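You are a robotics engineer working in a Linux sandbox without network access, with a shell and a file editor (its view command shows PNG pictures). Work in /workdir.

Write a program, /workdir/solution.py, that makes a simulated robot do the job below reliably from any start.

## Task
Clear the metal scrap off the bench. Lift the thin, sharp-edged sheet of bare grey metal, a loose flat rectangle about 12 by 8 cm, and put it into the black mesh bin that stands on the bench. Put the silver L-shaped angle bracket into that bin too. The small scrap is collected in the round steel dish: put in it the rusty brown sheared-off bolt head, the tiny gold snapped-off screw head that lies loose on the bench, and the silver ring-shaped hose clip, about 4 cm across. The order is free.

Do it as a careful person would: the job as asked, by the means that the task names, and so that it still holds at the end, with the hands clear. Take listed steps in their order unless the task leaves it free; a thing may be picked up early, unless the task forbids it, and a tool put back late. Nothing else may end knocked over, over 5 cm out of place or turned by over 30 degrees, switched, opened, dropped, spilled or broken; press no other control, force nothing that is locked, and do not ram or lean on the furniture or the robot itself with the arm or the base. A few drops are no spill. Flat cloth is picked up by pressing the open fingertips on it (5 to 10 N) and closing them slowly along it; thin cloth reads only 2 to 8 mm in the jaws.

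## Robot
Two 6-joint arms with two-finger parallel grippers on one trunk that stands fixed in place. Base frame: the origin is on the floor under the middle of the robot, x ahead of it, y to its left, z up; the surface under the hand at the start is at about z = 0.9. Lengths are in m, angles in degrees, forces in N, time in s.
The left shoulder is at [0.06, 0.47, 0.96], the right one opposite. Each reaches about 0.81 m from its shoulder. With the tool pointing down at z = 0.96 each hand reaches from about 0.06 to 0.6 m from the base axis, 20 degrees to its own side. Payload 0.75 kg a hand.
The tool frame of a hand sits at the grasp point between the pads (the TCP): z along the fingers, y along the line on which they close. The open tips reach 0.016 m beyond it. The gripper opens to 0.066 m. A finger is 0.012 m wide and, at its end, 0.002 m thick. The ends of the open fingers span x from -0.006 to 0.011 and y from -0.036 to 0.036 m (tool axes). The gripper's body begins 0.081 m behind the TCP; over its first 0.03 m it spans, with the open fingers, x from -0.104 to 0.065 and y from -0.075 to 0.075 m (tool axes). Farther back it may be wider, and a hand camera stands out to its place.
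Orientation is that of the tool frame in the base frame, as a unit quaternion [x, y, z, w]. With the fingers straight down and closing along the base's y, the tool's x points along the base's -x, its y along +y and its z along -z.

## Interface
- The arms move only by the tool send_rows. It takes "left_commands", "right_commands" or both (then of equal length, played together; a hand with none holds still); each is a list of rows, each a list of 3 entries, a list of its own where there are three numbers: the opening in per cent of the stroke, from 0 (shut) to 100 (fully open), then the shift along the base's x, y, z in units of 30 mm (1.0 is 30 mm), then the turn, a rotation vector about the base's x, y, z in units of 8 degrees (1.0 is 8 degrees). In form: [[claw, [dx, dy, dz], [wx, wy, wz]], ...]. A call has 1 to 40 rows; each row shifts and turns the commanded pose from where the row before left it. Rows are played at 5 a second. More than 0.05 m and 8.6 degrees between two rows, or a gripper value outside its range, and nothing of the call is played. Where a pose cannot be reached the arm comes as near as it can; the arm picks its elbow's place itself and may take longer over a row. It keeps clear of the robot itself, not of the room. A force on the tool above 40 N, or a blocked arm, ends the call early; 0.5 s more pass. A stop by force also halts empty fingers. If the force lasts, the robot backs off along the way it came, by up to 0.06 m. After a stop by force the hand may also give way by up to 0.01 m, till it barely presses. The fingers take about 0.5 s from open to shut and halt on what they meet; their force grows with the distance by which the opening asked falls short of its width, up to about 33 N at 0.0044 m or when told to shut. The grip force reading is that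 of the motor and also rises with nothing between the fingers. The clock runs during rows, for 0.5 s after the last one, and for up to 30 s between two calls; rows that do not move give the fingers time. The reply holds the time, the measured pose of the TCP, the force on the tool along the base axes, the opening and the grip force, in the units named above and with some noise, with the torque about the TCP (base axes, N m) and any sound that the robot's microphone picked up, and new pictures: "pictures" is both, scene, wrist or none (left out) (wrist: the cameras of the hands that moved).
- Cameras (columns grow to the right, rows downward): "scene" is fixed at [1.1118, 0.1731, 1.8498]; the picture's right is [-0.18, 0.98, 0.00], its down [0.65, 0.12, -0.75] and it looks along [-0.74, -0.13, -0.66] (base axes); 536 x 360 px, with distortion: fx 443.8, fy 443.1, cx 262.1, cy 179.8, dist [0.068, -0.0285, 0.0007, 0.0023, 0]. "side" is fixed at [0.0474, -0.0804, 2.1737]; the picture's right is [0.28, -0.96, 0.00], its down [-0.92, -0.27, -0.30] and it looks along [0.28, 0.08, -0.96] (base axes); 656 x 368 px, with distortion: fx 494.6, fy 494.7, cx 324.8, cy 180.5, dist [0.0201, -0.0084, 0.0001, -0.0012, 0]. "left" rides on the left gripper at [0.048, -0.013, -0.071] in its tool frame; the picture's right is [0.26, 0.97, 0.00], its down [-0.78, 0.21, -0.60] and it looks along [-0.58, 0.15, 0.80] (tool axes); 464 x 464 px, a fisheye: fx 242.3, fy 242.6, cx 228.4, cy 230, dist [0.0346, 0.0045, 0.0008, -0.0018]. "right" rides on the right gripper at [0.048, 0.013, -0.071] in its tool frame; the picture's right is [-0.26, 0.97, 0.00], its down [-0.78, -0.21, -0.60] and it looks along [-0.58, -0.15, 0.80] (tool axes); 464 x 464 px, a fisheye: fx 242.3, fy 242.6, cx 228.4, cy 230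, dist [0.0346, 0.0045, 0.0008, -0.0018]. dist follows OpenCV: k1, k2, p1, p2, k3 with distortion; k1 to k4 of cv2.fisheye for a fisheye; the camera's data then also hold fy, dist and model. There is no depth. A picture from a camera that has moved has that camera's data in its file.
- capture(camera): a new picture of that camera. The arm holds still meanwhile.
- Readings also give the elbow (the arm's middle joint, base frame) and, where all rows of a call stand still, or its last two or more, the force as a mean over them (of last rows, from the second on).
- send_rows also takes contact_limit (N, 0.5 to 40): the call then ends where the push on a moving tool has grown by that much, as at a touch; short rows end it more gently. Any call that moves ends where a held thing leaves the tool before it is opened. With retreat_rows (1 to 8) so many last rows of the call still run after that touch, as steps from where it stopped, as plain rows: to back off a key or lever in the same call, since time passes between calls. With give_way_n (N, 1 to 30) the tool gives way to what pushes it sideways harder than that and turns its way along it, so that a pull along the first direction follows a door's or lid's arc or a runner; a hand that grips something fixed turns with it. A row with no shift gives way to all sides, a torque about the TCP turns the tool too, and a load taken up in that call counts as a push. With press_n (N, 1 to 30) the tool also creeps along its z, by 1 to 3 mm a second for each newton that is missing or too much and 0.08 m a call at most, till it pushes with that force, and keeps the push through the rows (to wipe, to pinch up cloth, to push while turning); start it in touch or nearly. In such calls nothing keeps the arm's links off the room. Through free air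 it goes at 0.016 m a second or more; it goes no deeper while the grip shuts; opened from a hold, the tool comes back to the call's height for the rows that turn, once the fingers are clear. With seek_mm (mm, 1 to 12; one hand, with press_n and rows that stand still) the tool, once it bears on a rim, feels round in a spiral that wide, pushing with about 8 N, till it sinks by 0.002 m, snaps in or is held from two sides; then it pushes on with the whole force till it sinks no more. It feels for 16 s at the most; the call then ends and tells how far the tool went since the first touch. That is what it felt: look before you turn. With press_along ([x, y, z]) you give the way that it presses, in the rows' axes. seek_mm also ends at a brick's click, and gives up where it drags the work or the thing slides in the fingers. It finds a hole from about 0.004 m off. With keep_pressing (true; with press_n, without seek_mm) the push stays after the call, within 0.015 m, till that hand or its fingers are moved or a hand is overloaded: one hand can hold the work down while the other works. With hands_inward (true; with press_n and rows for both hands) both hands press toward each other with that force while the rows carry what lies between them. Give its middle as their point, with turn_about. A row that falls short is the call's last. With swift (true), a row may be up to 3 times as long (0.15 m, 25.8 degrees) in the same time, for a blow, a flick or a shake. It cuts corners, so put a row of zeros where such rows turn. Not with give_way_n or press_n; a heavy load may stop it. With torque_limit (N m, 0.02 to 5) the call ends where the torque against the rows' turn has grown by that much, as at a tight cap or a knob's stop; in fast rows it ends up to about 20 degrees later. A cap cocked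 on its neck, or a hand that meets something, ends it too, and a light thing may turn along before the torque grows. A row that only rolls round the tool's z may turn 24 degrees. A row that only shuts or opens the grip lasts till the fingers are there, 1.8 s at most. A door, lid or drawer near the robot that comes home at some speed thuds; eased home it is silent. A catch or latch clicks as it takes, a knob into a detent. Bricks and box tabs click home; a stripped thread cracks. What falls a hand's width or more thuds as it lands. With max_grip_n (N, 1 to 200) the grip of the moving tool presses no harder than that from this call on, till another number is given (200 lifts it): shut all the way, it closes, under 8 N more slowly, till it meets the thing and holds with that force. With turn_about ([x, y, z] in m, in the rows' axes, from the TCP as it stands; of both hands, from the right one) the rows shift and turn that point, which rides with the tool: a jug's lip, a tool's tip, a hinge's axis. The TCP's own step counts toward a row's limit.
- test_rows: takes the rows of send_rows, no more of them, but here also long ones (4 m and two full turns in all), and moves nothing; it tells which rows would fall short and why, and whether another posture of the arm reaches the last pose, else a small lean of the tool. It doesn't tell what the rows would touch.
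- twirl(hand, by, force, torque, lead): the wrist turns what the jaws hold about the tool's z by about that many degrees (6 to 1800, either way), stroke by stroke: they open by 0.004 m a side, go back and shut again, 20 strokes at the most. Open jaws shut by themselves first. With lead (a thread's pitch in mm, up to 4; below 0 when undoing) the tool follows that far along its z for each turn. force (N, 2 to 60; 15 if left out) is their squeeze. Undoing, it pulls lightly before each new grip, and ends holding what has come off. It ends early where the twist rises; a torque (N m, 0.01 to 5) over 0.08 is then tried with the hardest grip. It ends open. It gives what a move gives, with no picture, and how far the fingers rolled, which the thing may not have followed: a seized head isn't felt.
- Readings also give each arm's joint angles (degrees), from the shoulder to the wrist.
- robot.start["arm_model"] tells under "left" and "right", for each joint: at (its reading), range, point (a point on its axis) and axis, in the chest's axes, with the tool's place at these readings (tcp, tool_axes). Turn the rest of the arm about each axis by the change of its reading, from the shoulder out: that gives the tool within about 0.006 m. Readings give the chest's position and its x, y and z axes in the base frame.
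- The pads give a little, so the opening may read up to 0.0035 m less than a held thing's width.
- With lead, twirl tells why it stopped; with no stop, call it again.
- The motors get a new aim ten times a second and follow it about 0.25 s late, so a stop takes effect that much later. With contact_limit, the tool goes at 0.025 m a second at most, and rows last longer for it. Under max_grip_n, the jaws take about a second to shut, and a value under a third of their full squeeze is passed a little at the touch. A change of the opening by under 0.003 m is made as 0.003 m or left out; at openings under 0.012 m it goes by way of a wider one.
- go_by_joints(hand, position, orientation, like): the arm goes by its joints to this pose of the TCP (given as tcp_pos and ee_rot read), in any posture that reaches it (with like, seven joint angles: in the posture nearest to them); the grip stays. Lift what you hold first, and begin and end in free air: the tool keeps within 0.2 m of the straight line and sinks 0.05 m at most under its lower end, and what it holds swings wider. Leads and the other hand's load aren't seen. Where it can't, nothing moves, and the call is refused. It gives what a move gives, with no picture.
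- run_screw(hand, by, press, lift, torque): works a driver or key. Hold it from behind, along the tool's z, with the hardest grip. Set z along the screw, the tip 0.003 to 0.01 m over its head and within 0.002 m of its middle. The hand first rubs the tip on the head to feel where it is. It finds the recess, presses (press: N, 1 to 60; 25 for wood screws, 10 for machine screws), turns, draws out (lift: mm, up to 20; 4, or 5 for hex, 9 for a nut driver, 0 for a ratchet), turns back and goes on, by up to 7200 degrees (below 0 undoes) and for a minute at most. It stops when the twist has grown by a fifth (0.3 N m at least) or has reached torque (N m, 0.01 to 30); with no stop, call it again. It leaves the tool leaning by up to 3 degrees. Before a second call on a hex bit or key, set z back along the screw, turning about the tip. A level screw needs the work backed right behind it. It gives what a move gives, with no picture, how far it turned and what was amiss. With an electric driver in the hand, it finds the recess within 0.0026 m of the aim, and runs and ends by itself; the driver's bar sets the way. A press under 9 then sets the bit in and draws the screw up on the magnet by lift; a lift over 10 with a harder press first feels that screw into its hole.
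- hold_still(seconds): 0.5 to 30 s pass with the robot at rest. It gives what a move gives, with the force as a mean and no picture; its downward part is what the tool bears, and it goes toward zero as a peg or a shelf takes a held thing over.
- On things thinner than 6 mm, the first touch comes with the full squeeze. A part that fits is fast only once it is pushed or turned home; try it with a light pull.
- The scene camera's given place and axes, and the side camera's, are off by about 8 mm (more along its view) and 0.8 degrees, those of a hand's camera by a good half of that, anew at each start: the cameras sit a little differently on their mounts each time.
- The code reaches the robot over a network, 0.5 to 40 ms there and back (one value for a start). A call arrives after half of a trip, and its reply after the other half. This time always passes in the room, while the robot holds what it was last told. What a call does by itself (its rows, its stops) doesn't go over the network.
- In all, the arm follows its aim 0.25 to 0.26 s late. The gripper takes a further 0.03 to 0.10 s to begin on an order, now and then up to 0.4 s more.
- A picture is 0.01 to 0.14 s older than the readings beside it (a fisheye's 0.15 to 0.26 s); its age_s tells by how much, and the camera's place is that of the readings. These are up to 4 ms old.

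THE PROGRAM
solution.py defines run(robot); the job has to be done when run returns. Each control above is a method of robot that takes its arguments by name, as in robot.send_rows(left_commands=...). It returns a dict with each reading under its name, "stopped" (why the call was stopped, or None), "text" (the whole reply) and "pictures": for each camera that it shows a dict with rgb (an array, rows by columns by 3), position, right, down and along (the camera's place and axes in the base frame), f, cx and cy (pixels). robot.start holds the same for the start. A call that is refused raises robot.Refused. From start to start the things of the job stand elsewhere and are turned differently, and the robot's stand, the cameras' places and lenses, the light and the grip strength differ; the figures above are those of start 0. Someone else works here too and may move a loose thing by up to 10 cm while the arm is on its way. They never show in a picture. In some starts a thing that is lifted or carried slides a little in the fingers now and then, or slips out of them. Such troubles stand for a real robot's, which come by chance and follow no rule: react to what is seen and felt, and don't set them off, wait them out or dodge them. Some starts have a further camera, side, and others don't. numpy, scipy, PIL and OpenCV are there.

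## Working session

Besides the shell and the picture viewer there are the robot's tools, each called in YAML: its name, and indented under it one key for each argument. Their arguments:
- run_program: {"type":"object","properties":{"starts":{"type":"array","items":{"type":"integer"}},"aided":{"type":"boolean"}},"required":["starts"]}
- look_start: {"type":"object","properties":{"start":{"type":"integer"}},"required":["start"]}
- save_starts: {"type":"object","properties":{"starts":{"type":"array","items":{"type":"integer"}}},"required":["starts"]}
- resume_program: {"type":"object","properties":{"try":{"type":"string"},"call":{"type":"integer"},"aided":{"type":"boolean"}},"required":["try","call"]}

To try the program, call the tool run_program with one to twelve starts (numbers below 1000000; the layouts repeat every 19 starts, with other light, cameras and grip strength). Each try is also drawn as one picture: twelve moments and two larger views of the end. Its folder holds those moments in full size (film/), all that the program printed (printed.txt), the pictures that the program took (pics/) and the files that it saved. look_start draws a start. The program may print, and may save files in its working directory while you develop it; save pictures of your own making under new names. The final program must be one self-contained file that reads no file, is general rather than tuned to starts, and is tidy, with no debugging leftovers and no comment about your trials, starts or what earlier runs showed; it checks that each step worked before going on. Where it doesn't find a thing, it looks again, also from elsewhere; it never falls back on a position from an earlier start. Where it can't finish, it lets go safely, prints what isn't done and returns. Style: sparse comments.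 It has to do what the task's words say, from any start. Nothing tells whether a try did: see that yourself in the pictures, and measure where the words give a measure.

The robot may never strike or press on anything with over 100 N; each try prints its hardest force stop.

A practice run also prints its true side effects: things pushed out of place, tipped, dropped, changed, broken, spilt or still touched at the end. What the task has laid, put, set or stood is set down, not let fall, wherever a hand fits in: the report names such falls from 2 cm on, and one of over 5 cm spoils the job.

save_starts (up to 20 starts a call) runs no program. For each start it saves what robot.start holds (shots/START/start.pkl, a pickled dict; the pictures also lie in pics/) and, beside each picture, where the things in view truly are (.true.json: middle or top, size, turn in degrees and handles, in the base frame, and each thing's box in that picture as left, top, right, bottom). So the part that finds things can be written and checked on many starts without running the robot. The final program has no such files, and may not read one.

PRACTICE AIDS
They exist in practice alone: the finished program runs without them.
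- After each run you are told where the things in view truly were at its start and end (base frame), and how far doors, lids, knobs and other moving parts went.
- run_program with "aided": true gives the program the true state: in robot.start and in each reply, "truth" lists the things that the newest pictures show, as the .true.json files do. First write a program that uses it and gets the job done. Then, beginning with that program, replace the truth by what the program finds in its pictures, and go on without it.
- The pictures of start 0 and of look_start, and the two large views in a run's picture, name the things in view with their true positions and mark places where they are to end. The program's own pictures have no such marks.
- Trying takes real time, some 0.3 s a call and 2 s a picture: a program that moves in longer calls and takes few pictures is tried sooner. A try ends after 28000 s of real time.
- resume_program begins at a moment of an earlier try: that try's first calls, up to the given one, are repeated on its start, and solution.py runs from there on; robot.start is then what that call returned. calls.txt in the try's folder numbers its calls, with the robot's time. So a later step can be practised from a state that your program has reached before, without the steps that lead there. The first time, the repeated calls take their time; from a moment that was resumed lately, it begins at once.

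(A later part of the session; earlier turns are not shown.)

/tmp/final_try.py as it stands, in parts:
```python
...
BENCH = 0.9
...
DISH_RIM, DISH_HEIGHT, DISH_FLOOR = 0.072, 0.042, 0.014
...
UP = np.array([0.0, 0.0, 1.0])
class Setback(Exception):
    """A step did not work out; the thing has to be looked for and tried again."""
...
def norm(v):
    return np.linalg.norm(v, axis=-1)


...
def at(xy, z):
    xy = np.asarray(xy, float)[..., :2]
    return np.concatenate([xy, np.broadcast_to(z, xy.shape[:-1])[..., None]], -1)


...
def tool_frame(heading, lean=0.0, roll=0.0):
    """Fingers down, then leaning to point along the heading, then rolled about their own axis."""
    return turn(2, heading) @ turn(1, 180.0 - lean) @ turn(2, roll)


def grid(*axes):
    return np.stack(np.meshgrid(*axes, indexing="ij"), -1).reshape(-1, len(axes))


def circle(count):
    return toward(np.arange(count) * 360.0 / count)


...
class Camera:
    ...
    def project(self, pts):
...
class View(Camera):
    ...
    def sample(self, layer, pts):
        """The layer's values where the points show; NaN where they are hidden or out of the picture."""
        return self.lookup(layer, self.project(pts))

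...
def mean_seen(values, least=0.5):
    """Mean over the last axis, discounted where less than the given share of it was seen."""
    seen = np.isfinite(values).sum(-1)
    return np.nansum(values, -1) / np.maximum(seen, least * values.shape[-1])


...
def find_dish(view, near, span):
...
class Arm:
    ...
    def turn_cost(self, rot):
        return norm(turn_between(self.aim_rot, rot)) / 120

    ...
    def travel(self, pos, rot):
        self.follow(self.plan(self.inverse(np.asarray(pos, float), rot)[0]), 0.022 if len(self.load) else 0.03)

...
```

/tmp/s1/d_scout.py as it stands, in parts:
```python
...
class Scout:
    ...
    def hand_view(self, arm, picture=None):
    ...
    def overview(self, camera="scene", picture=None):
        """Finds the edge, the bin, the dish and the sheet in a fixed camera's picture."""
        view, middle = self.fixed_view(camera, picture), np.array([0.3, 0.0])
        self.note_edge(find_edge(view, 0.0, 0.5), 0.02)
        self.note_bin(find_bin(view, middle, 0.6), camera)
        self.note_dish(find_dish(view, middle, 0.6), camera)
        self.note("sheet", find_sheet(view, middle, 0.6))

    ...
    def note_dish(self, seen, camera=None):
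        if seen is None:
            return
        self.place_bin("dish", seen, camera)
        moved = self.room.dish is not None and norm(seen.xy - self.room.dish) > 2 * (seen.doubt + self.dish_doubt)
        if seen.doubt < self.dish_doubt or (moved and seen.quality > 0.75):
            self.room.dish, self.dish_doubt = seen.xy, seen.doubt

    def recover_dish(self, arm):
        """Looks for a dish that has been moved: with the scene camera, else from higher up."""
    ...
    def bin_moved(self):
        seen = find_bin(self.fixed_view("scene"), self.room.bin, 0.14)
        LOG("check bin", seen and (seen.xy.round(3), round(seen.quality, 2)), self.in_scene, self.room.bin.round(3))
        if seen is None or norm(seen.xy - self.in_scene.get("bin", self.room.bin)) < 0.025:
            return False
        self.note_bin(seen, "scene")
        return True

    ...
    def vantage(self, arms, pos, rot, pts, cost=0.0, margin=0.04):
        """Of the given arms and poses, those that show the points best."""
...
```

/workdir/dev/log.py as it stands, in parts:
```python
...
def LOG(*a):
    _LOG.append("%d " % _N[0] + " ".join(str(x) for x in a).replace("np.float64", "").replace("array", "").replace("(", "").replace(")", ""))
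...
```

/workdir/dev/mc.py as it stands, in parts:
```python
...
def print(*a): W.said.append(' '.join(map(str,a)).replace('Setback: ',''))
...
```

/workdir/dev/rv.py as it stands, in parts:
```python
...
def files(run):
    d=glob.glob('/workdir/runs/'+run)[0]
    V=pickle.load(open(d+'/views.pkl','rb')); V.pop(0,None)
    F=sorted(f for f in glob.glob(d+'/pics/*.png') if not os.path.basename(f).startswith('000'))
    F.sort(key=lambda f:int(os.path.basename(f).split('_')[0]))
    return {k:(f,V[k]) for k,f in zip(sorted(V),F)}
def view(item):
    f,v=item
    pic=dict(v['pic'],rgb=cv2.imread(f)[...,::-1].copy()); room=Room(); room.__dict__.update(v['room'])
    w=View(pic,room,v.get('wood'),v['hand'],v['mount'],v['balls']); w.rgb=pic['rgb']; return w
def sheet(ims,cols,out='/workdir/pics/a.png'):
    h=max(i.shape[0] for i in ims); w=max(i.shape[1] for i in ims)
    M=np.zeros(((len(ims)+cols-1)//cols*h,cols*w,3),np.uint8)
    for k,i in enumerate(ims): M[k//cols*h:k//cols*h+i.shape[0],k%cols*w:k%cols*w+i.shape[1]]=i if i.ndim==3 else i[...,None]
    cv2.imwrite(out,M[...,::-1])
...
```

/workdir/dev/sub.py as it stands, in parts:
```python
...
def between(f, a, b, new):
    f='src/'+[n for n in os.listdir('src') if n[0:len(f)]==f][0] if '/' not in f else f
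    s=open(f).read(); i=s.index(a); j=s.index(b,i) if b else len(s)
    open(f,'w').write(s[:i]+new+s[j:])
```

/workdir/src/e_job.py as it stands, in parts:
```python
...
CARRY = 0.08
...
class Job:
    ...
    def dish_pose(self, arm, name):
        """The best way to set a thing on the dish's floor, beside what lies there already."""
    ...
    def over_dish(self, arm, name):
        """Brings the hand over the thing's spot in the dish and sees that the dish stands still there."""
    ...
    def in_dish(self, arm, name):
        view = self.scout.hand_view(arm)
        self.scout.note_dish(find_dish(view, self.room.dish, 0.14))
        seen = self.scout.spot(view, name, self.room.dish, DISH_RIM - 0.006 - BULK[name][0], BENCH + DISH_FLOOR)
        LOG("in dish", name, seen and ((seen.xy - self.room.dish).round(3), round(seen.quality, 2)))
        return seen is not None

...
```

View /workdir/pics/a.png

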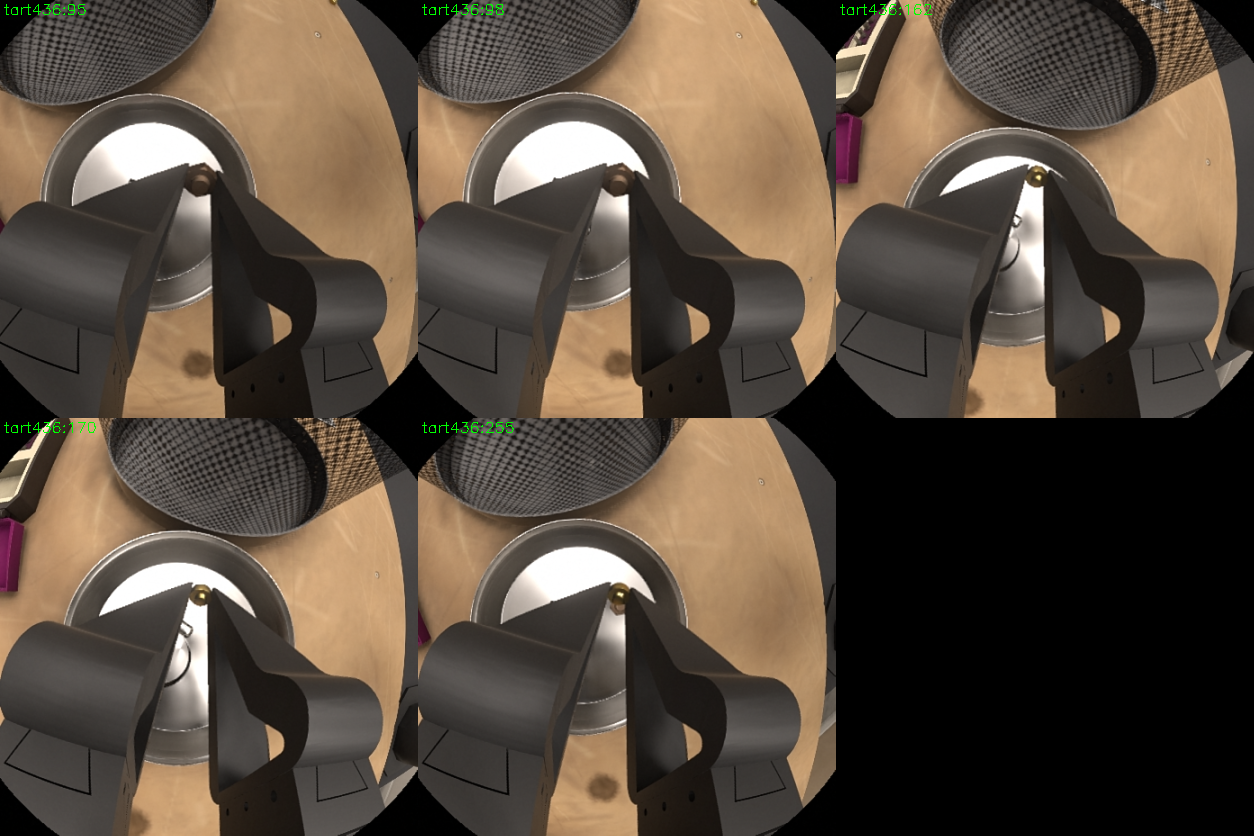

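```bash
cd /workdir; cat > dev/t41.py <<'EOF'
import sys; sys.path.insert(0,'/workdir/dev')
from rv import *
np.seterr(invalid='ignore')
F=files('027_start436')
ims=[]
for k in (95,162,170,255):
    v=view(F[k]); ring=circle(40)
    c=np.array([0.556,0.291]); gap=0.003
    z=BENCH+DISH_HEIGHT
    core,inner,outer=(v.sample(v.grey,at(c+r*ring,z)) for r in (0.04,DISH_RIM-gap,DISH_RIM+gap+0.002))
    print(k,np.isfinite(inner-outer).sum(),np.round(inner-outer,1)[np.isfinite(inner-outer)],mean_seen(inner-outer,.5),mean_seen(core,.2), np.isfinite(core).sum())
    im=v.rgb.copy(); im[v.clear<.5]//=3
    for r in (DISH_RIM-gap,DISH_RIM+gap+0.002):
        for u in v.project(at(c+r*ring,z)): cv2.circle(im,(int(u[0]),int(u[1])),1,(0,255,0),-1)
    g=(v.grey*255).astype(np.uint8); g[v.clear<.5]//=3
    ims+=[im,g]
sheet(ims,4)
EOF
python dev/t41.py
```

```text
95 16 [ 0.8  0.7  0.7  0.7  0.9  0.9  0.9  0.9  0.1 -0.1 -0.1  0.9  1.   1.   1.   1. ] 0.5626096725463867 0.8527955214182535 12
162 12 [ 0.8  0.7  0.9  0.9  0.6 -0.  -0.   1.   1.   1.   1.   1. ] 0.43821125030517577 0.0 0
170 14 [ 0.6  0.7  1.   0.9  1.   0.   0.  -0.   1.   1.   1.   1.   1.   1. ] 0.5039316177368164 0.125 1
255 15 [ 0.7  0.5  0.6  0.7  0.7  0.7  0.8  0.9 -0.   0.   1.   1.   1.   1.   1. ] 0.5322771072387695 0.875 8
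```

View /workdir/pics/a.png

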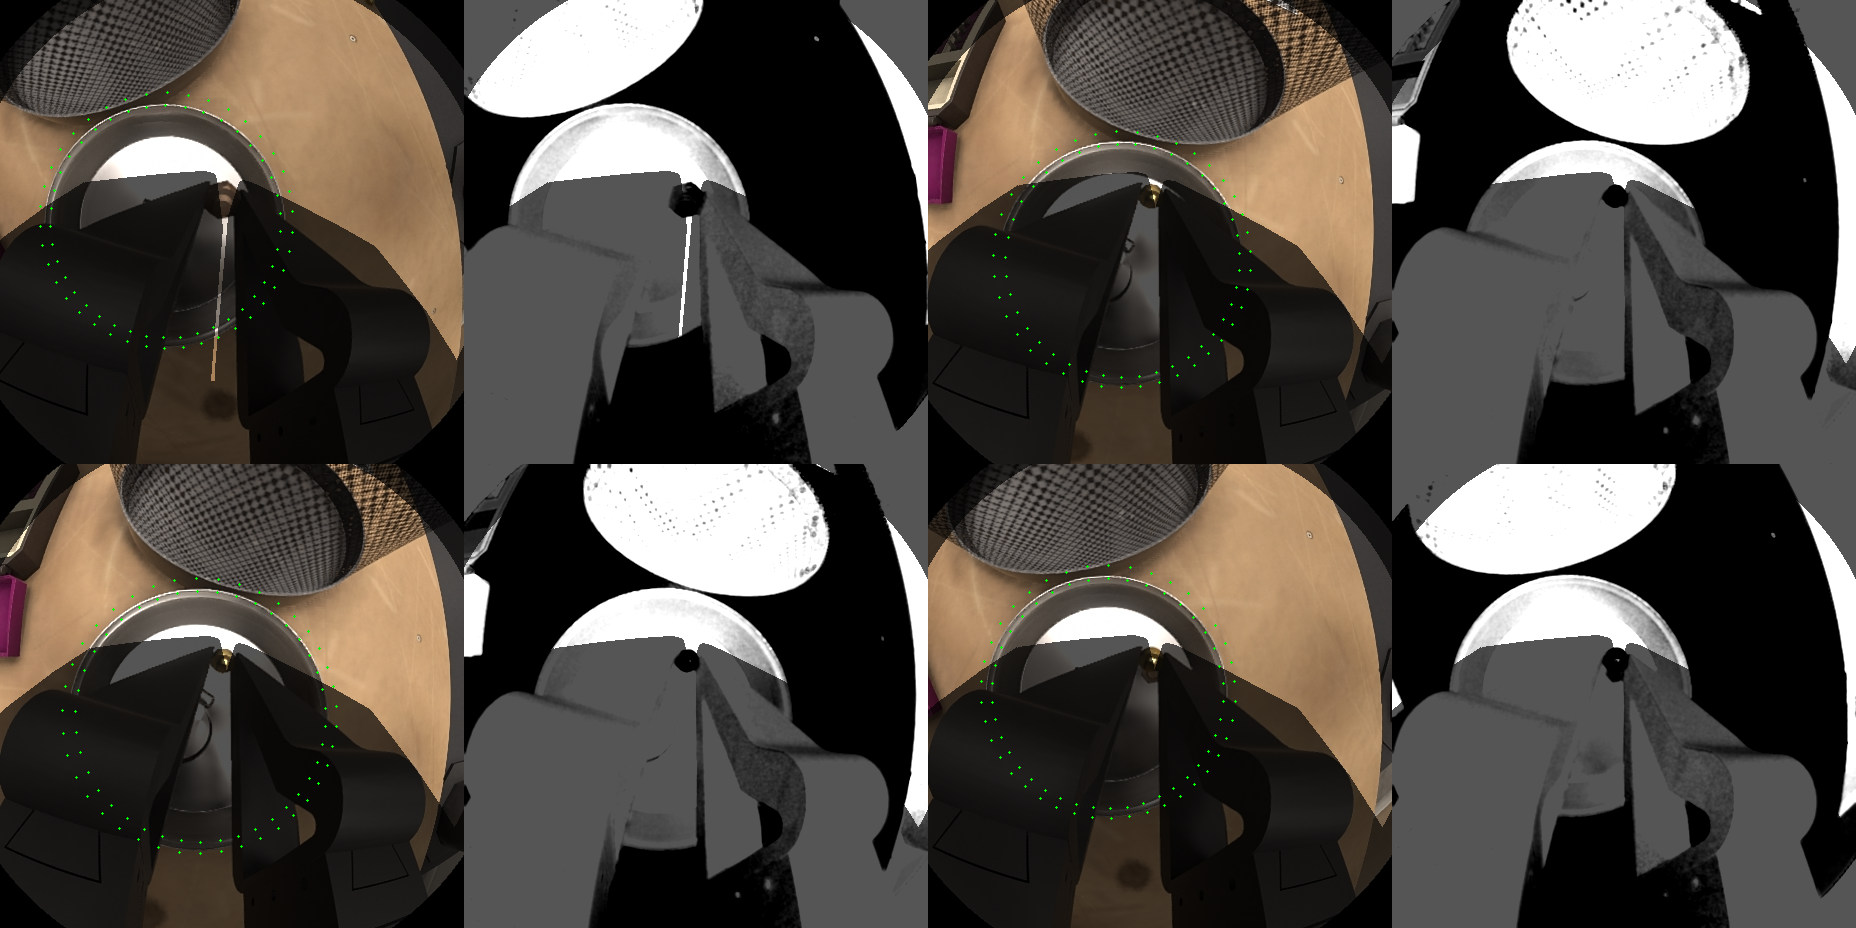

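```bash
cd /workdir; grep -h -A3 "TEXT" runs/02[0-7]_*/log.txt | cut -c1-420 | grep TEXT | head -24; grep -h " dish \[" runs/02[0347]_*/log.txt | grep -v 436 | awk '{print $NF}' | sort | uniq -c | awk '{printf "%s:%s ",$2,$1}'; cat dev/log.py
```

```text
42 TEXT time_s: 71.7
186 TEXT time_s: 265.3
214 TEXT time_s: 298.8
242 TEXT time_s: 332.2
269 TEXT time_s: 365.1
297 TEXT time_s: 398.9
323 TEXT time_s: 430.7
350 TEXT time_s: 463.8
379 TEXT time_s: 499.0
96 TEXT time_s: 156.4
212 TEXT time_s: 241.5
162 TEXT time_s: 216.6
161 TEXT time_s: 197.6
159 TEXT time_s: 199.5
41 TEXT time_s: 70.2
212 TEXT time_s: 296.4
36 TEXT time_s: 55.4
70 TEXT time_s: 94.8
238 TEXT time_s: 279.7
278 TEXT time_s: 336.4
382 TEXT time_s: 493.5
551 TEXT time_s: 717.4
156 TEXT time_s: 186.1
0.61:2 0.62:2 0.65:1 0.66:1 0.68:1 0.69:1 0.7:2 0.73:2 0.74:3 0.75:3 0.76:2 0.77:3 0.78:2 0.79:4 0.8:3 0.81:2 0.82:8 0.83:10 0.84:12 0.85:7 0.86:8 0.87:12 0.88:11 0.89:14 0.9:10 0.91:11 0.92:9 0.93:14 0.94:12 0.95:10 0.96:12 0.97:15 0.98:10 0.99:8 1.0:6 None:53 

_LOG = []
_N = [0]
def LOG(*a):
    _LOG.append("%d " % _N[0] + " ".join(str(x) for x in a).replace("np.float64", "").replace("array", "").replace("(", "").replace(")", ""))
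class _Robot:
    def __init__(self, r): self._r = r; self.start = r.start; self.Refused = r.Refused
    def __getattr__(self, k):
        f = getattr(self._r, k)
        def g(**kw):
            _N[0] += 1
            r = f(**kw)
            for key in r:
                if ("sound" in key or "heard" in key) and r[key]: LOG("SOUND", key, r[key])
            return r
        return g
_run = run
def run(robot):
    np.set_printoptions(suppress=True, linewidth=200)
    import builtins, traceback, pickle
    views = {}
    init = View.__init__
    def keep(self, picture, room, wood=None, hand=None, mount=np.zeros(3), balls=()):
        init(self, picture, room, wood, hand, mount, balls)
        if wood is None: LOG("wood", self.wood.round(3))
        views[_N[0]] = dict(pic={k: v for k, v in picture.items() if k not in ("rgb", "truth")}, room=dict(room.__dict__), wood=wood, hand=hand, mount=mount, balls=balls)
    View.__init__ = keep
    def pr(*a):
        LOG("PRINT", *a); builtins.print(*a)
    globals()["print"] = pr
    try:
        _run(_Robot(robot))
    except Exception:
        LOG(traceback.format_exc()); builtins.print(traceback.format_exc()[-300:])
    open("log.txt", "w").write("\n".join(_LOG) + "\n")
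    pickle.dump(views, open("views.pkl", "wb"))
```

```bash
cd /workdir; cat dev/mc.py; cat dev/inject.py; cat dev/inject2.py
```

```text
"""Kinematic stand-in: runs the job's planning on true places, with one thing moved."""
import pickle,json,glob,sys,time,os,numpy as np
os.environ['OMP_NUM_THREADS']='1'
SRC=os.environ.get('SRC','/workdir/src/')
src=''.join(open(SRC+f).read() for f in('a_geom.py','b_see.py','b_things.py','c_arm.py','d_scout.py','e_job.py'))
LOGS=[]
def LOG(*a): LOGS.append(' '.join(map(str,a)))
exec(src)
np.set_printoptions(suppress=True,linewidth=200,precision=3)
NAMES=dict(sheet='box cover plate',bin='waste paper basket',bracket='angle bracket',bolt='sheared bolt head',dish='steel parts dish',screw='snapped screw head',clip='hose clip')
RAD=dict(sheet=0.06,bin=0.112,bracket=0.03,bolt=0.009,dish=0.072,screw=0.006,clip=0.027)
class R: pass
class V:
    hand=None; grey=None
    def __init__(s): s.pos=np.zeros(3)
def load(k):
    T={}
    for f in glob.glob(f'/workdir/shots/{k}/pics/*.true.json'):
        d=json.load(open(f)); d=d if isinstance(d,list) else d['things']
        for t in d:
            for a,n in NAMES.items():
                if t['name']==n: T[a]=t
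    return T
W=None
class World: pass
def sight(n):
    s=Sighting(V,W.xy[n],1.0,W.yaw[n],W.lie if n=='bracket' else None); s.doubt=0.005; return s
def play(self,poses,**o):
    for pos,rot in list(poses):
        pos=self.unstretched(pos,rot); self.pos=self.aim=np.array(pos); self.rot=self.aim_rot=rot
        W.rows+=1
        q=self.inverse(self.pos,rot)[0]
        g=self.gaps(q)[0]
        if g<W.gap[0]: W.gap=(g,W.doing)
        over=max((self.LIMITS[:,0]-q).max(),(q-self.LIMITS[:,1]).max())
        if over>W.over[0]: W.over=(over,W.doing)
    if self.claw>0 and not len(self.load) and W.held and W.held[0] is self:
        _,n,local=W.held; W.xy[n]=(self.pos+self.rot@local)[:2]; W.yaw[n]+=bearing(self.rot[:,1])-W.by; W.held=None
    if self.claw>0 or not W.held: self.width=self.claw/100*STROKE
Arm.play=play
def feel(self,way,expected,early=0.012,late=0.014):
    self.shift(expected-self.pos); return True
Arm.feel=feel
def shut(self,gently):
    self.claw=0.0; n=W.doing
    W.held=(self,n,(at(W.xy[n],BENCH+0.005)-self.pos)@self.rot); W.by=bearing(self.rot[:,1])
    self.width=dict(clip=0.04,bolt=0.012,screw=0.009,bracket=0.0016,sheet=0.0016)[n]
Arm.shut=shut
def begin(self):
    self.room.bin=W.xy['bin'].copy(); self.room.dish=W.xy['dish'].copy(); self.room.edge=W.edge
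Scout.begin=begin
def search(self,names,looks=14):
    for n in names:
        if self.leads[n] is None and not inside(n): self.set_lead(n,sight(n))
def inside(n):
    c='dish' if n in('clip','bolt','screw') else 'bin'
    return norm(W.xy[n]-W.xy[c])<RAD[c]-0.01
Scout.search=search
Scout.hand_view=lambda s,a,p=None:V()
Scout.bin_moved=lambda s:False
Scout.scan=lambda s,a,v,names:search(s,names)
Scout.spot=lambda s,v,n,near,span,floor=BENCH:sight(n)
def steady(self,arm,n):
    s=sight(n); self.set_lead(n,s); return s,V()
Scout.steady=steady
def shows(self,arm,pos,rot,pts):
    view=FIRST[arm.side]; from_pos,from_rot,_=view.hand
    return np.isfinite(view.sample(view.clear,from_pos+(pts-pos[...,None,:])@rot@from_rot.T))
Scout.shows=shows
def find_dish(v,near,span): return sight('dish')
def find_edge(*a): return W.edge,0,1
def around(*a): return np.ones(3)
_drag=Job.drag_sheet
def drag(self,start,end):
    _drag(self,start,end); W.xy['sheet']=np.array(end)
Job.drag_sheet=drag
_clear=Job.clear
def clear(self,n):
    W.doing=n; _clear(self,n)
Job.clear=clear
_print=print
def print(*a): W.said.append(' '.join(map(str,a)).replace('Setback: ',''))
START=pickle.load(open('/workdir/shots/0/start.pkl','rb'))
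r=R(); r.start=START; j=Job(r)
FIRST={a.side:View(START['pictures'][a.side],j.room,None,(a.pos,a.rot,a.width)) for a in j.arms}
TT={k:load(k) for k in range(19)}
def case(k,moved,seed,shift=None):
    global W
    W=World(); T=TT[k]; rng=np.random.default_rng(seed); LOGS.clear()
    W.xy={n:np.array(T[n]['centre'][:2]) for n in T}; W.edge=T['sheet']['centre'][0]-0.13
    W.yaw={n:T[n].get('yaw',T[n].get('turn',0))+{'clip':-90}.get(n,0) for n in T}; W.lie='flat'
    W.held=None; W.gap=(1,None); W.over=(-99,None); W.said=[]; W.rows=0; W.doing=None
    d=np.zeros(2)
    if shift is not None: d=np.array(shift); W.xy[moved]=W.xy[moved]+d
    elif moved:
        for _ in range(200):
            d=rng.uniform(0.04,0.1)*toward(rng.uniform(0,360)); p=W.xy[moved]+d
            if p[0]>W.edge+min(RAD[moved],0.04 if moved=='sheet' else 1)+0.003 and all(norm(p-W.xy[n])>RAD[n]+RAD[moved]+0.008 for n in T if n!=moved): break
        W.xy[moved]=p
        if moved in('clip','bracket','sheet'): W.yaw[moved]+=rng.uniform(-30,30)
    W.xy['bin']=W.xy['bin']+rng.normal(0,0.007,2)
    at0=W.xy[moved].copy() if moved else None
    t0=time.time(); job=Job(r)
    with np.errstate(invalid='ignore'): job.work()
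    missing=[n for n in FINDERS if n not in job.done or not inside(n)]
    W.job=job
    relays=[l.split()[2] for l in LOGS if l.startswith('hand over')]
    crash=[l for l in LOGS if l.startswith('CRASH')]
    return f"{'FAIL' if missing else 'ok  '} L{k} {moved} s{seed} d{d} at{at0} miss{missing} relays{relays} gap{W.gap[0]:.3f}/{W.gap[1]} over{W.over[0]:.0f}/{W.over[1]} t{time.time()-t0:.0f} {sorted(set(W.said))} {crash[:1] or ''}"
if __name__=='__main__':
    things=sys.argv[1].split(','); seeds=range(*map(int,sys.argv[2].split(':')))
    ks=list(map(int,sys.argv[3].split(','))) if sys.argv[3:] else range(19)
    for seed in seeds:
        for k in ks:
            for m in things:
                _print(case(k,None if m=='none' else m,seed*100+k),flush=True)


_check = check_hold
_todo = {"bracket", "sheet"}
def check_hold(arm, name):
    if name in _todo and len(arm.load):
        _todo.discard(name)
        if name == "bracket":
            rng = np.random.default_rng(int(abs(arm.pos[1]) * 1e5))
            axis, deg = int(rng.integers(2)), float(rng.choice([-50, 50, 65, -65]))
            best = None
            for axis in (axis, 1 - axis):
                for d in (deg, -deg, deg / 2, -deg / 2):
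                    rot = arm.aim_rot @ turn(axis, d)
                    if best is None and np.isfinite(arm.rate(arm.pos[None], rot[None], skip=("bracket",))[0]):
                        best = rot; LOG("INJECT", axis, d)
            if best is not None:
                arm.travel(arm.pos, best)
        arm.jaws(0.05)
        arm.shut(gently=False)
    _check(arm, name)
FINDERS = {k: FINDERS[k] for k in ("bracket", "sheet")}


_work = Job.work
def work(self):
    attempt(self.scout.begin)
    attempt(self.scout.search, FINDERS)
    def plant():
        rng = np.random.default_rng(int(abs(self.room.bin[1]) * 1e5))
        name = str(rng.choice(["screw", "screw", "clip", "bolt"]))
        gap = rng.uniform(0.014, 0.032) + (BULK[name][0] - 0.006)
        arm = self.take(name)
        load, arm.load = arm.load, Arm.NO_LOAD
        opts = []
        for ang in range(100, 261, 10):
            xy = self.room.bin + (BIN_FOOT + gap) * toward(ang)
            if self.room.low_gap(at(xy, BENCH)) < 0.05 or norm(xy - self.scout.leads["sheet"].xy) < 0.12:
                continue
            s = Sighting(self.scout.first_views["left"], xy, 1.0, 0.0)
            g = self.grasp_for(arm, "screw", s, -0.008)
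            opts.append((g.cost + rng.uniform(0, 3), g, xy))
        _, g, xy = min(opts, key=lambda o: o[0])
        LOG("INJECT", name, round(gap, 3), xy.round(3), g.cost)
        print("planted", name, round(gap, 3), xy.round(3))
        arm.load = load
        arm.travel(g.pos + HOVER * UP, g.rot)
        self.set_down(arm, name, g.pos)
        arm.park()
        self.scout.lose(name, xy + rng.normal(0, 0.04, 2))
        for k in ("bracket", "sheet", "clip", "bolt", "screw"):
            if k != name:
                self.done.add(k)
    attempt(plant)
    begin, Scout.begin = Scout.begin, lambda s: None
    _work(self)
Job.work = work
```

```bash
cd /workdir; grep -c -E "^[0-9]+ dish .*None" runs/0[12][0-9]_*/log.txt | grep -v ":0"; grep -A14 "TEXT" runs/027_start317/log.txt | grep -v -E "joint|elbow|right_|torque" | cut -c1-300 | head -70
```

```text
runs/023_start317/log.txt:6
runs/027_start329/log.txt:1
runs/027_start436/log.txt:46
36 TEXT time_s: 55.4
left_tcp_pos: [0.4341, 0.084, 0.9732]
left_ee_rot: [0.793, 0.609, -0.005, -0.005]
left_ft_force: [-0.3, -0.6, 0.8]
left_grip_width: 0.0
left_grasp_force: 22.2
--
70 TEXT time_s: 94.8
left_tcp_pos: [0.4341, 0.0786, 0.9681]
left_ee_rot: [-0.659, 0.752, 0.026, -0.004]
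left_ft_force: [11.9, -12.4, 5.4]
left_grip_width: 0.0
left_grasp_force: 23.1
--
238 TEXT time_s: 279.7
left_tcp_pos: [0.4122, -0.1165, 0.9316]
left_ee_rot: [0.895, -0.305, 0.314, 0.084]
left_ft_force: [9.0, -19.0, 3.3]
left_grip_width: 0.0331
left_grasp_force: 0.1
--
278 TEXT time_s: 336.4
left_tcp_pos: [0.3041, 0.4688, 1.1727]
left_ee_rot: [-0.005, 1.0, 0.004, -0.024]
left_ft_force: [2.4, -0.8, 3.1]
left_grip_width: 0.0659
left_grasp_force: 0.1
--
382 TEXT time_s: 493.5
left_tcp_pos: [0.3058, 0.4689, 1.1711]
left_ee_rot: [-0.009, 1.0, 0.005, -0.027]
left_ft_force: [2.4, -0.2, 0.9]
left_grip_width: 0.0659
left_grasp_force: 0.0
--
551 TEXT time_s: 717.4
left_tcp_pos: [0.3046, 0.4687, 1.1725]
left_ee_rot: [-0.004, 1.0, 0.005, -0.026]
left_ft_force: [-0.5, 0.1, 0.8]
left_grip_width: 0.0659
left_grasp_force: 0.1
```

```bash
cd /workdir; grep -A22 "TEXT" runs/027_start317/log.txt | grep -v -E "joint|elbow|right_|torque|chest|left_" | cut -c1-420 | head -60; grep -n -E " dish |PRINT" runs/023_start317/log.txt runs/027_start329/log.txt | cut -c1-150
```

```text
36 TEXT time_s: 55.4
stopped in row 6 left hand: the held thing left the tool; the commanded pose is now the measured one [0.43600705 0.0830138  0.996     ] [0.4341 0.084  0.9732]
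36 
36 PRINT Setback: the left arm did not get there stopped in row 6 left hand: the held thing left the tool; the commanded pose is now the measured one.
--
70 TEXT time_s: 94.8
stopped in row 5 left hand: the held thing left the tool; the commanded pose is now the measured one [0.43519699 0.07861508 0.996     ] [0.4341 0.0786 0.9681]
70 
70 PRINT Setback: the left arm did not get there stopped in row 5 left hand: the held thing left the tool; the commanded pose is now the measured one.
--
238 TEXT time_s: 279.7
stops so far: 1, the hardest at 40 N
stopped in row 2 left hand: the force on the tool passed its limit at 40 N the readings are from after the stop; the commanded pose is now the measured one [ 0.41340935 -0.11563339  0.96001245] [ 0.4122 -0.1165  0.9316]
238 
--
278 TEXT time_s: 336.4
stops so far: 1, the hardest at 40 N
stopped in row 5 right hand: the held thing left the tool; the commanded pose is now the measured one [0.34710148 0.0617     0.9431    ] [0.3473 0.0599 0.9386]
278 
--
382 TEXT time_s: 493.5
right hand out of reach, approached as far as the arm can: row 34 row 34: the arm is stretched; short by 0.007 m and 3.0 degrees
stops so far: 1, the hardest at 40 N [ 0.51980834 -0.18448653  1.28106733] [ 0.5313 -0.203   1.2951]
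382 
--
551 TEXT time_s: 717.4
stops so far: 1, the hardest at 40 N
stopped in row 16 right hand: the held thing left the tool; the commanded pose is now the measured one [ 0.50014951 -0.19668921  1.34055997] [ 0.3399 -0.2779  1.0608]
551 
runs/023_start317/log.txt:27:40 dish [0.538 0.227 0.975] None
runs/023_start317/log.txt:28:44 dish [0.538 0.227 0.975] None
runs/023_start317/log.txt:29:48 dish [0.538 0.227 0.976] None
runs/023_start317/log.txt:30:52 dish [0.538 0.228 0.976] None
runs/023_start317/log.txt:31:56 dish [0.538 0.228 0.976] None
runs/023_start317/log.txt:32:60 dish [0.537 0.228 0.977] None
runs/023_start317/log.txt:34:61 PRINT Setback: the dish was not found standing still.
runs/023_start317/log.txt:68:114 dish [0.457 0.205 0.978] [0.447, 0.21 ], 0.97
runs/023_start317/log.txt:69:117 dish [0.463 0.208 0.985] [0.446, 0.209], 0.98
runs/023_start317/log.txt:82:136 in dish clip [ 0.016, -0.001], 0.49
runs/023_start317/log.txt:103:168 dish [0.42  0.23  0.994] [0.443, 0.21 ], 0.96
runs/023_start317/log.txt:115:186 in dish bolt [-0.023,  0.014], 0.81
runs/023_start317/log.txt:158:212 PRINT Setback: the left arm did not get there stopped in row 3 left hand: the held thing left the tool; the commande
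runs/023_start317/log.txt:219:306 dish [0.421 0.185 0.995] [0.441, 0.208], 0.86
runs/023_start317/log.txt:237:330 in dish screw [-0.026, -0.023], 0.83
runs/023_start317/log.txt:324:476 PRINT All the scrap is cleared.
runs/027_start329/log.txt:32:51 dish [0.514 0.228 0.991] None
runs/027_start329/log.txt:33:55 dish [0.593 0.242 0.994] [0.601, 0.239], 0.84
runs/027_start329/log.txt:34:58 dish [0.617 0.238 0.99 ] [0.603, 0.241], 0.92
runs/027_start329/log.txt:45:75 in dish clip [0.023, 0.007], 0.48
runs/027_start329/log.txt:67:108 dish [0.578 0.26  0.991] [0.599, 0.238], 0.83
runs/027_start329/log.txt:68:111 dish [0.576 0.258 0.987] [0.599, 0.237], 0.81
runs/027_start329/log.txt:81:130 in dish bolt [-0.019,  0.023], 0.81
runs/027_start329/log.txt:108:172 dish [0.574 0.216 0.99 ] [0.599, 0.236], 0.77
runs/027_start329/log.txt:118:188 in dish screw [-0.016, -0.02 ], 0.92
runs/027_start329/log.txt:222:365 PRINT All the scrap is cleared.
```

```bash
cd /workdir; python - <<'EOF'
import sys; sys.path.insert(0,'/workdir/dev')
from sub import *
between('d','    def recover_dish(self, arm):','    def bin_moved(self):','''    def check_dish(self, arm):
        """The dish as the hand sees it from where it is, else from higher up, where the fingers hide less."""
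        self.dish_doubt = 1.0
        seen = find_dish(self.hand_view(arm), self.room.dish, 0.14)
        if seen is None:
            self.overview()
            x, y, z, heading = grid([-0.12, -0.06, 0], [-0.06, 0, 0.06], [0.15, 0.2], np.arange(0, 360, 30)).T
            pos, rot = at(self.room.dish + np.c_[x, y], BENCH + z), tool_frame(heading, 10.0)
            around_dish = at(self.room.dish + 0.12 * circle(12), BENCH + DISH_HEIGHT)
            arm.travel(*self.vantage([arm], pos, rot, around_dish, 3 * arm.turn_cost(rot))[1:])
            seen = find_dish(self.hand_view(arm), self.room.dish, 0.2)
        self.note_dish(seen)
        return seen

''')
between('e','    def over_dish(self, arm, name):','    def in_dish(self, arm, name):','''    def over_dish(self, arm, name):
        """Brings the hand over the thing's spot in the dish and sees that the dish stands still there."""
        for _ in range(6):
            pose, expected = self.dish_pose(arm, name), self.room.dish
            if not np.isfinite(pose.cost):
                raise Setback("the %s hand can't reach the dish" % arm.side)
            above = pose.pos + (CARRY - DISH_FLOOR) * UP
            arm.travel(above, pose.rot)
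            seen = self.scout.check_dish(arm)
            LOG("dish", arm.pos.round(3), seen and (seen.xy.round(4), round(seen.quality, 2)))
            if seen is not None and norm(seen.xy - expected) < 0.007:
                arm.travel(above, pose.rot)
                return pose.pos + at(seen.xy - expected, 0.0)
        raise Setback("the dish was not found standing still")

''')
EOF
cat dev/sub.py; grep -n "def check_dish" -A18 src/d_scout.py
```

```text
import os
os.chdir('/workdir')
def sub(f, old, new, count=1):
    f='src/'+[n for n in os.listdir('src') if n[0:len(f)]==f][0] if '/' not in f else f
    s=open(f).read()
    assert s.count(old)>=1, (f, old)
    open(f,'w').write(s.replace(old,new,count))
def between(f, a, b, new):
    f='src/'+[n for n in os.listdir('src') if n[0:len(f)]==f][0] if '/' not in f else f
    s=open(f).read(); i=s.index(a); j=s.index(b,i) if b else len(s)
    open(f,'w').write(s[:i]+new+s[j:])
93:    def check_dish(self, arm):
94-        """The dish as the hand sees it from where it is, else from higher up, where the fingers hide less."""
95-        self.dish_doubt = 1.0
96-        seen = find_dish(self.hand_view(arm), self.room.dish, 0.14)
97-        if seen is None:
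98-            self.overview()
99-            x, y, z, heading = grid([-0.12, -0.06, 0], [-0.06, 0, 0.06], [0.15, 0.2], np.arange(0, 360, 30)).T
100-            pos, rot = at(self.room.dish + np.c_[x, y], BENCH + z), tool_frame(heading, 10.0)
101-            around_dish = at(self.room.dish + 0.12 * circle(12), BENCH + DISH_HEIGHT)
102-            arm.travel(*self.vantage([arm], pos, rot, around_dish, 3 * arm.turn_cost(rot))[1:])
103-            seen = find_dish(self.hand_view(arm), self.room.dish, 0.2)
104-        self.note_dish(seen)
105-        return seen
106-
107-    def bin_moved(self):
108-        seen = find_bin(self.fixed_view("scene"), self.room.bin, 0.14)
109-        LOG("check bin", seen and (seen.xy.round(3), round(seen.quality, 2)), self.in_scene, self.room.bin.round(3))
110-        if seen is None or norm(seen.xy - self.in_scene.get("bin", self.room.bin)) < 0.025:
111-            return False
```

```bash
cd /workdir; for d in runs/0[12]*_start*; do n=${d##*start}; [ -f $d/log.txt ] || continue; awk -v d=$d -v n=$n '/ hover /{c=$5+0; if(c>5.0) print d, "L" n%19, $0}' $d/log.txt; done | grep -E "0(18|19|20|23|24|27)_" | cut -c1-140 | head -60
```

```text
runs/018_start131 L17 224 hover bracket left 5.3 [ 0.351 -0.055  0.933] 30.0 165.0 0
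runs/018_start135 L2 24 hover clip left 7.4 [0.383 0.065 0.917] 30.0 158.0 0
runs/018_start139 L6 286 hover bracket right 7.2 [ 0.495 -0.354  0.933] 10.0 23.0 1
runs/018_start145 L12 19 hover clip left 5.7 [0.443 0.021 0.917] 30.0 -172.0 0
runs/018_start149 L16 37 hover clip left 5.4 [0.458 0.036 0.917] 20.0 75.0 0
runs/018_start149 L16 100 hover clip left 10.6 [0.454 0.03  0.917] 20.0 -98.0 0
runs/019_start190 L0 30 hover clip left 5.8 [0.359 0.021 0.917] 20.0 -173.0 0
runs/019_start191 L1 169 hover bracket right 10.1 [ 0.452 -0.283  0.933] 40.0 -165.0 0
runs/019_start196 L6 205 hover bracket right 6.8 [ 0.479 -0.343  0.933] 10.0 -75.0 0
runs/019_start196 L6 222 hover bracket right 7.4 [ 0.48  -0.351  0.933] 10.0 15.0 1
runs/019_start199 L9 126 hover screw left 7.8 [ 0.29  -0.168  0.917] 40.0 128.0 0
runs/019_start199 L9 140 hover screw left 7.6 [ 0.283 -0.175  0.917] 40.0 128.0 0
runs/019_start199 L9 156 hover screw left 7.6 [ 0.283 -0.174  0.917] 40.0 128.0 0
runs/019_start200 L10 138 hover screw left 7.6 [0.345 0.18  0.917] 40.0 158.0 0
runs/019_start202 L12 19 hover clip left 5.9 [0.451 0.013 0.917] 30.0 180.0 0
runs/019_start203 L13 195 hover screw left 13.0 [ 0.407 -0.121  0.917] 40.0 135.0 0
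runs/020_start305 L1 39 hover clip left 6.5 [0.265 0.012 0.916] 0.0 -120.0 0
runs/020_start305 L1 216 hover bracket right 11.2 [ 0.464 -0.295  0.933] 30.0 -75.0 1
runs/020_start307 L3 49 hover clip left 6.2 [0.279 0.216 0.917] 10.0 150.0 0
runs/020_start307 L3 63 hover clip left 6.3 [0.31  0.284 0.917] 10.0 105.0 0
runs/020_start312 L8 29 hover clip left 9.6 [ 0.295 -0.063  0.917] 30.0 98.0 0
runs/020_start312 L8 143 hover screw left 5.4 [ 0.312 -0.091  0.917] 30.0 158.0 0
runs/020_start313 L9 107 hover clip left 6.0 [0.339 0.079 0.917] 20.0 -8.0 0
runs/020_start313 L9 249 hover screw left 7.8 [ 0.293 -0.168  0.917] 40.0 135.0 0
runs/020_start313 L9 262 hover screw left 7.6 [ 0.283 -0.175  0.917] 40.0 128.0 0
runs/020_start313 L9 278 hover screw left 7.6 [ 0.283 -0.174  0.917] 40.0 128.0 0
runs/020_start314 L10 116 hover screw left 7.9 [0.344 0.18  0.917] 40.0 158.0 0
runs/020_start315 L11 49 hover clip left 5.7 [0.253 0.238 0.917] 10.0 30.0 0
runs/020_start315 L11 77 hover clip left 6.6 [0.259 0.236 0.916] 0.0 180.0 0
runs/023_start316 L12 3 hover clip left 6.8 [0.447 0.014 0.917] 20.0 -8.0 0
runs/023_start316 L12 9 hover clip left 6.7 [0.45  0.024 0.917] 30.0 68.0 0
runs/023_start316 L12 124 hover screw left 5.3 [0.254 0.018 0.916] 0.0 -0.0 0
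runs/023_start317 L13 136 hover bolt left 5.5 [0.31  0.206 0.916] 0.0 -0.0 0
runs/023_start317 L13 186 hover screw left 14.6 [ 0.41  -0.123  0.917] 40.0 135.0 0
runs/023_start317 L13 215 hover screw left 15.8 [ 0.409 -0.109  0.917] 40.0 150.0 0
runs/023_start317 L13 221 hover screw right 11.9 [ 0.418 -0.126  0.917] 40.0 172.0 0
runs/023_start321 L17 169 hover screw left 9.8 [0.411 0.19  0.917] 40.0 158.0 0
runs/023_start322 L18 169 hover screw left 7.2 [0.259 0.146 0.916] 0.0 180.0 0
runs/023_start329 L6 17 hover clip left 5.7 [0.38  0.231 0.917] 30.0 -128.0 0
runs/023_start332 L9 130 hover screw left 7.9 [ 0.276 -0.173  0.917] 40.0 135.0 0
runs/023_start332 L9 143 hover screw left 7.6 [ 0.279 -0.176  0.917] 40.0 128.0 0
runs/023_start332 L9 159 hover screw left 7.6 [ 0.279 -0.176  0.917] 40.0 128.0 0
runs/023_start334 L11 7 hover clip left 6.9 [0.26  0.231 0.916] 0.0 23.0 0
runs/023_start334 L11 22 hover clip left 9.9 [0.26  0.232 0.916] 0.0 -142.0 0
runs/023_start334 L11 36 hover clip left 10.2 [0.284 0.307 0.917] 40.0 23.0 0
runs/024_start418 L0 14 hover clip left 7.3 [0.27  0.032 0.916] 0.0 -128.0 0
runs/024_start418 L0 131 hover screw left 7.1 [ 0.252 -0.063  0.917] 20.0 -0.0 0
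runs/024_start421 L3 45 hover clip left 7.4 [0.33  0.25  0.917] 30.0 -172.0 0
runs/024_start426 L8 155 hover screw left 6.1 [ 0.325 -0.084  0.917] 30.0 165.0 0
runs/024_start427 L9 120 hover screw left 7.8 [ 0.278 -0.172  0.917] 40.0 128.0 0
runs/024_start427 L9 134 hover screw left 7.6 [ 0.279 -0.175  0.917] 40.0 128.0 0
runs/024_start427 L9 150 hover screw left 7.6 [ 0.278 -0.175  0.917] 40.0 128.0 0
runs/024_start429 L11 23 hover clip left 6.1 [0.257 0.236 0.917] 10.0 -0.0 0
runs/024_start435 L17 138 hover screw left 5.4 [0.36  0.136 0.917] 30.0 -158.0 0
runs/024_start435 L17 234 hover bracket left 5.3 [ 0.351 -0.054  0.933] 30.0 165.0 0
runs/027_start317 L13 76 hover clip left 6.3 [0.427 0.071 0.917] 20.0 -75.0 0
runs/027_start317 L13 190 hover screw left 14.9 [ 0.41  -0.123  0.917] 40.0 135.0 0
runs/027_start317 L13 227 hover screw left 15.7 [ 0.409 -0.109  0.917] 40.0 150.0 0
runs/027_start317 L13 241 hover screw right 9.9 [ 0.411 -0.118  0.917] 40.0 165.0 0
runs/027_start437 L0 32 hover clip left 5.1 [0.273 0.029 0.916] 0.0 -165.0 0
```

```bash
cd /workdir; awk '$1>=118 && $1<=200' runs/024_start427/log.txt | grep -v " feel " | cut -c1-170 | head -50; echo; awk '$1>=186 && $1<=300' runs/027_start317/log.txt | grep -E "^[0-9]+ " | cut -c1-150 | head -75
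```

```text
120 in dish bolt [-0.024,  0.015], 0.84
120 hover screw left 7.8 [ 0.278 -0.172  0.917] 40.0 128.0 0
123 steady screw [ 0.2907, -0.1878], 0.99, 0, None
125 steady screw [ 0.2917, -0.1882], 0.97, 0, None
126 check bin [ 0.54 , -0.141], 0.82 {'bin': [ 0.53971467, -0.1414984 ], 'dish': [0.483, 0.157]} [ 0.53  -0.163]
126 hover screw right 2.4 [ 0.291 -0.188  0.917] 10.0 150.0 0
131 steady screw [ 0.2822, -0.1793], 1.0, 0, None
133 steady screw [ 0.2822, -0.1794], 1.0, 0, None
134 check bin [ 0.54, -0.14], 0.82 {'bin': [ 0.53971467, -0.1414984 ], 'dish': [0.483, 0.157]} [ 0.53  -0.163]
134 hover screw left 7.6 [ 0.279 -0.175  0.917] 40.0 128.0 0
139 steady screw [ 0.2917, -0.1884], 0.87, 0, None
141 steady screw [ 0.2912, -0.1875], 1.0, 0, None
142 check bin [ 0.539, -0.141], 0.8 {'bin': [ 0.53971467, -0.1414984 ], 'dish': [0.483, 0.157]} [ 0.53  -0.163]
142 hover screw right 2.4 [ 0.29  -0.187  0.917] 10.0 150.0 0
147 steady screw [ 0.2819, -0.1794], 1.0, 0, None
149 steady screw [ 0.282 , -0.1794], 1.0, 0, None
150 check bin [ 0.54, -0.14], 0.82 {'bin': [ 0.53971467, -0.1414984 ], 'dish': [0.483, 0.157]} [ 0.53  -0.163]
150 hover screw left 7.6 [ 0.278 -0.175  0.917] 40.0 128.0 0
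155 steady screw [ 0.2906, -0.1876], 1.0, 0, None
157 steady screw [ 0.2913, -0.1878], 1.0, 0, None
158 check bin [ 0.539, -0.142], 0.81 {'bin': [ 0.53971467, -0.1414984 ], 'dish': [0.483, 0.157]} [ 0.53  -0.163]
164 aim screw [ 0.2876 -0.1889  0.9642] [ 0.2824, -0.1814], 0.94, 0
167 aim screw [ 0.2834 -0.18    0.9397] [ 0.2826, -0.1829], 0.82, 0
179 aim screw [ 0.2818 -0.1822  0.9166] [ 0.283 , -0.1843], 0.69, 0
179 miss [0.9 1.2 0.1]
180 gentle 0.0086 [-0.5  2.   4.9]
181 grip screw 0.0086 [-0.6  1.4  5.8]
183 hand over screw [0.306 0.001 0.916] 2.2

190 in dish bolt [-0.023,  0.016], 0.8
190 hover screw left 14.9 [ 0.41  -0.123  0.917] 40.0 135.0 0
193 steady screw [ 0.4107, -0.116 ], 1.0, 0, None
195 steady screw [ 0.4105, -0.1162], 1.0, 0, None
196 check bin [ 0.59 , -0.139], 0.81 {'bin': [ 0.59070956, -0.13927078], 'dish': [0.542, 0.242]} [ 0.576 -0.149]
200 aim screw [ 0.4071 -0.1107  0.935 ] [ 0.4126, -0.1127], 0.78, 0
203 aim screw [ 0.4063 -0.1102  0.9345] [ 0.4134, -0.1125], 0.67, 0
203 feel 17.7 [ -27.3 -934.5    1.7] [2.3 1.4 0. ]
204 feel 14.8 [ -27.2 -931.6    1.5] [2.7 1.2 0. ]
205 feel 11.9 [ -27.1 -928.7    0.1] [1.6 0.7 0. ]
206 feel 9.5 [ -26.5 -926.3   -1.6] [0.6 0.2 0. ]
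207 feel 8.7 [ -24.3 -925.5   -0.1] [0.6 0.1 0. ]
208 feel 6.8 [ -23.2 -923.6    1.4] [0.2 0.1 0. ]
209 feel 5.1 [ -21.9 -921.9    1. ] [0.1 0.  0. ]
210 feel 3.0 [ -21.  -919.8    0.4] [-0.1  0.1  0. ]
211 feel 0.5 [ -20.5 -917.3    1. ] [ 0.3 -0.3  0. ]
212 feel -1.0 [ -19.  -915.8   -1.7] [-0.1 -0.5  0. ]
213 feel -0.2 [ -15.2 -916.6    1.2] [-0.6  0.6  0. ]
214 feel -2.7 [ -14.7 -914.1    3.4] [-0.5  0.   0. ]
215 feel -2.8 [ -11.8 -914.     4.5] [-0.7  0.3  0. ]
216 feel -2.8 [  -8.8 -914.     5.4] [-0.6  0.3  0. ]
217 feel -3.0 [  -6.  -913.8    5.9] [-0.6  0.1  0. ]
218 feel -3.1 [  -3.1 -913.7    6.9] [-0.7  0.1  0. ]
219 feel -3.2 [  -0.2 -913.6    9.7] [-0.7  0.1  0. ]
222 aim screw [ 0.4091 -0.1084  0.9139] [ 0.4143, -0.1117], 0.72, 0
222 miss [ 0.  -0.6  0. ]
223 gentle 0.0 [-0.5  2.6 -1.6]
223 
223 PRINT Setback: the jaws missed the screw.
227 hover screw left 15.7 [ 0.409 -0.109  0.917] 40.0 150.0 0
230 steady screw [ 0.4145, -0.1225], 1.0, 0, None
232 steady screw [ 0.4146, -0.123 ], 1.0, 0, None
233 check bin [ 0.59 , -0.139], 0.81 {'bin': [ 0.59070956, -0.13927078], 'dish': [0.542, 0.242]} [ 0.576 -0.149]
237 aim screw [ 0.4086 -0.1197  0.9405] [ 0.417 , -0.1197], 0.75, 0
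238 TEXT time_s: 279.7
238 
238 PRINT Setback: the left arm did not get there stopped in row 2 left hand: the force on the tool passed its limit at 40 N the readings are from aft
241 hover screw right 9.9 [ 0.411 -0.118  0.917] 40.0 165.0 0
245 steady screw [ 0.4148, -0.1258], 1.0, 0, None
247 steady screw [ 0.4152, -0.1259], 0.98, 0, None
248 check bin [ 0.591, -0.139], 0.81 {'bin': [ 0.59070956, -0.13927078], 'dish': [0.542, 0.242]} [ 0.576 -0.149]
252 aim screw [ 0.4067 -0.1246  0.9429] [ 0.4154, -0.1271], 0.82, 0
255 aim screw [ 0.4093 -0.1257  0.9423] [ 0.4159, -0.1272], 0.81, 0
255 feel 25.5 [ -15.3 -942.3   -1. ] [ 0.6 -0.7  0. ]
256 feel 23.1 [ -10.9 -939.9    1.5] [-0.1 -0.6  0. ]
257 feel 20.8 [  -7.7 -937.6    2.2] [-0.1  0.5  0. ]
258 feel 19.7 [  -4.3 -936.5    4.2] [-0.3  0.4  0. ]
259 feel 17.3 [  -2.9 -934.1    4.9] [-0.1  0.9  0. ]
260 feel 15.7 [  -1.5 -932.5    5.6] [-0.3  0.3  0. ]
261 feel 13.4 [  -0.8 -930.2    5.2] [-0.6  0.7  0. ]
262 feel 10.2 [  -1.  -927.     5.9] [-0.6  0.7  0. ]
263 feel 6.9 [  -1.3 -923.7    5.3] [-0.6  0.5  0. ]
264 feel 3.6 [  -1.6 -920.4    5. ] [-0.6  0.2  0. ]
265 feel 1.2 [  -1.  -918.     5.6] [ 0.1 -0.   0. ]
266 feel -2.6 [  -1.8 -914.2    5.8] [ 0.1 -0.1  0. ]
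267 feel -4.8 [  -1. -912.    6.] [ 0.2 -0.1  0. ]
268 feel -5.7 [   1.1 -911.1    8.6] [-0.  -0.1  0. ]
269 feel -5.8 [   4.  -911.    11.8] [-0.2 -0.5  0. ]
272 aim screw [ 0.4101 -0.126   0.9111] [ 0.4173, -0.1275], 0.72, 0
272 miss [1.  0.6 0.8]
273 gentle 0.0087 [-2.3  1.5  5.3]
274 grip screw 0.0087 [-0.3  1.1  6.1]
276 hand over screw [0.347 0.06  0.911] 1.8
278 TEXT time_s: 336.4
278 
278 PRINT Setback: the right arm did not get there stopped in row 5 right hand: the held thing left the tool; the commanded pose is now the measured o
285 search left [0.39 0.1  1.07] {}
288 search left [ 0.31 -0.    1.07] {}
292 search right [ 0.39 -0.4   1.07] {}
296 search left [0.46 0.4  1.07] {'screw': [0.457, 0.333], 0.48}
299 search left [0.46 0.1  1.07] {'screw': [0.457, 0.333], 0.48}
```

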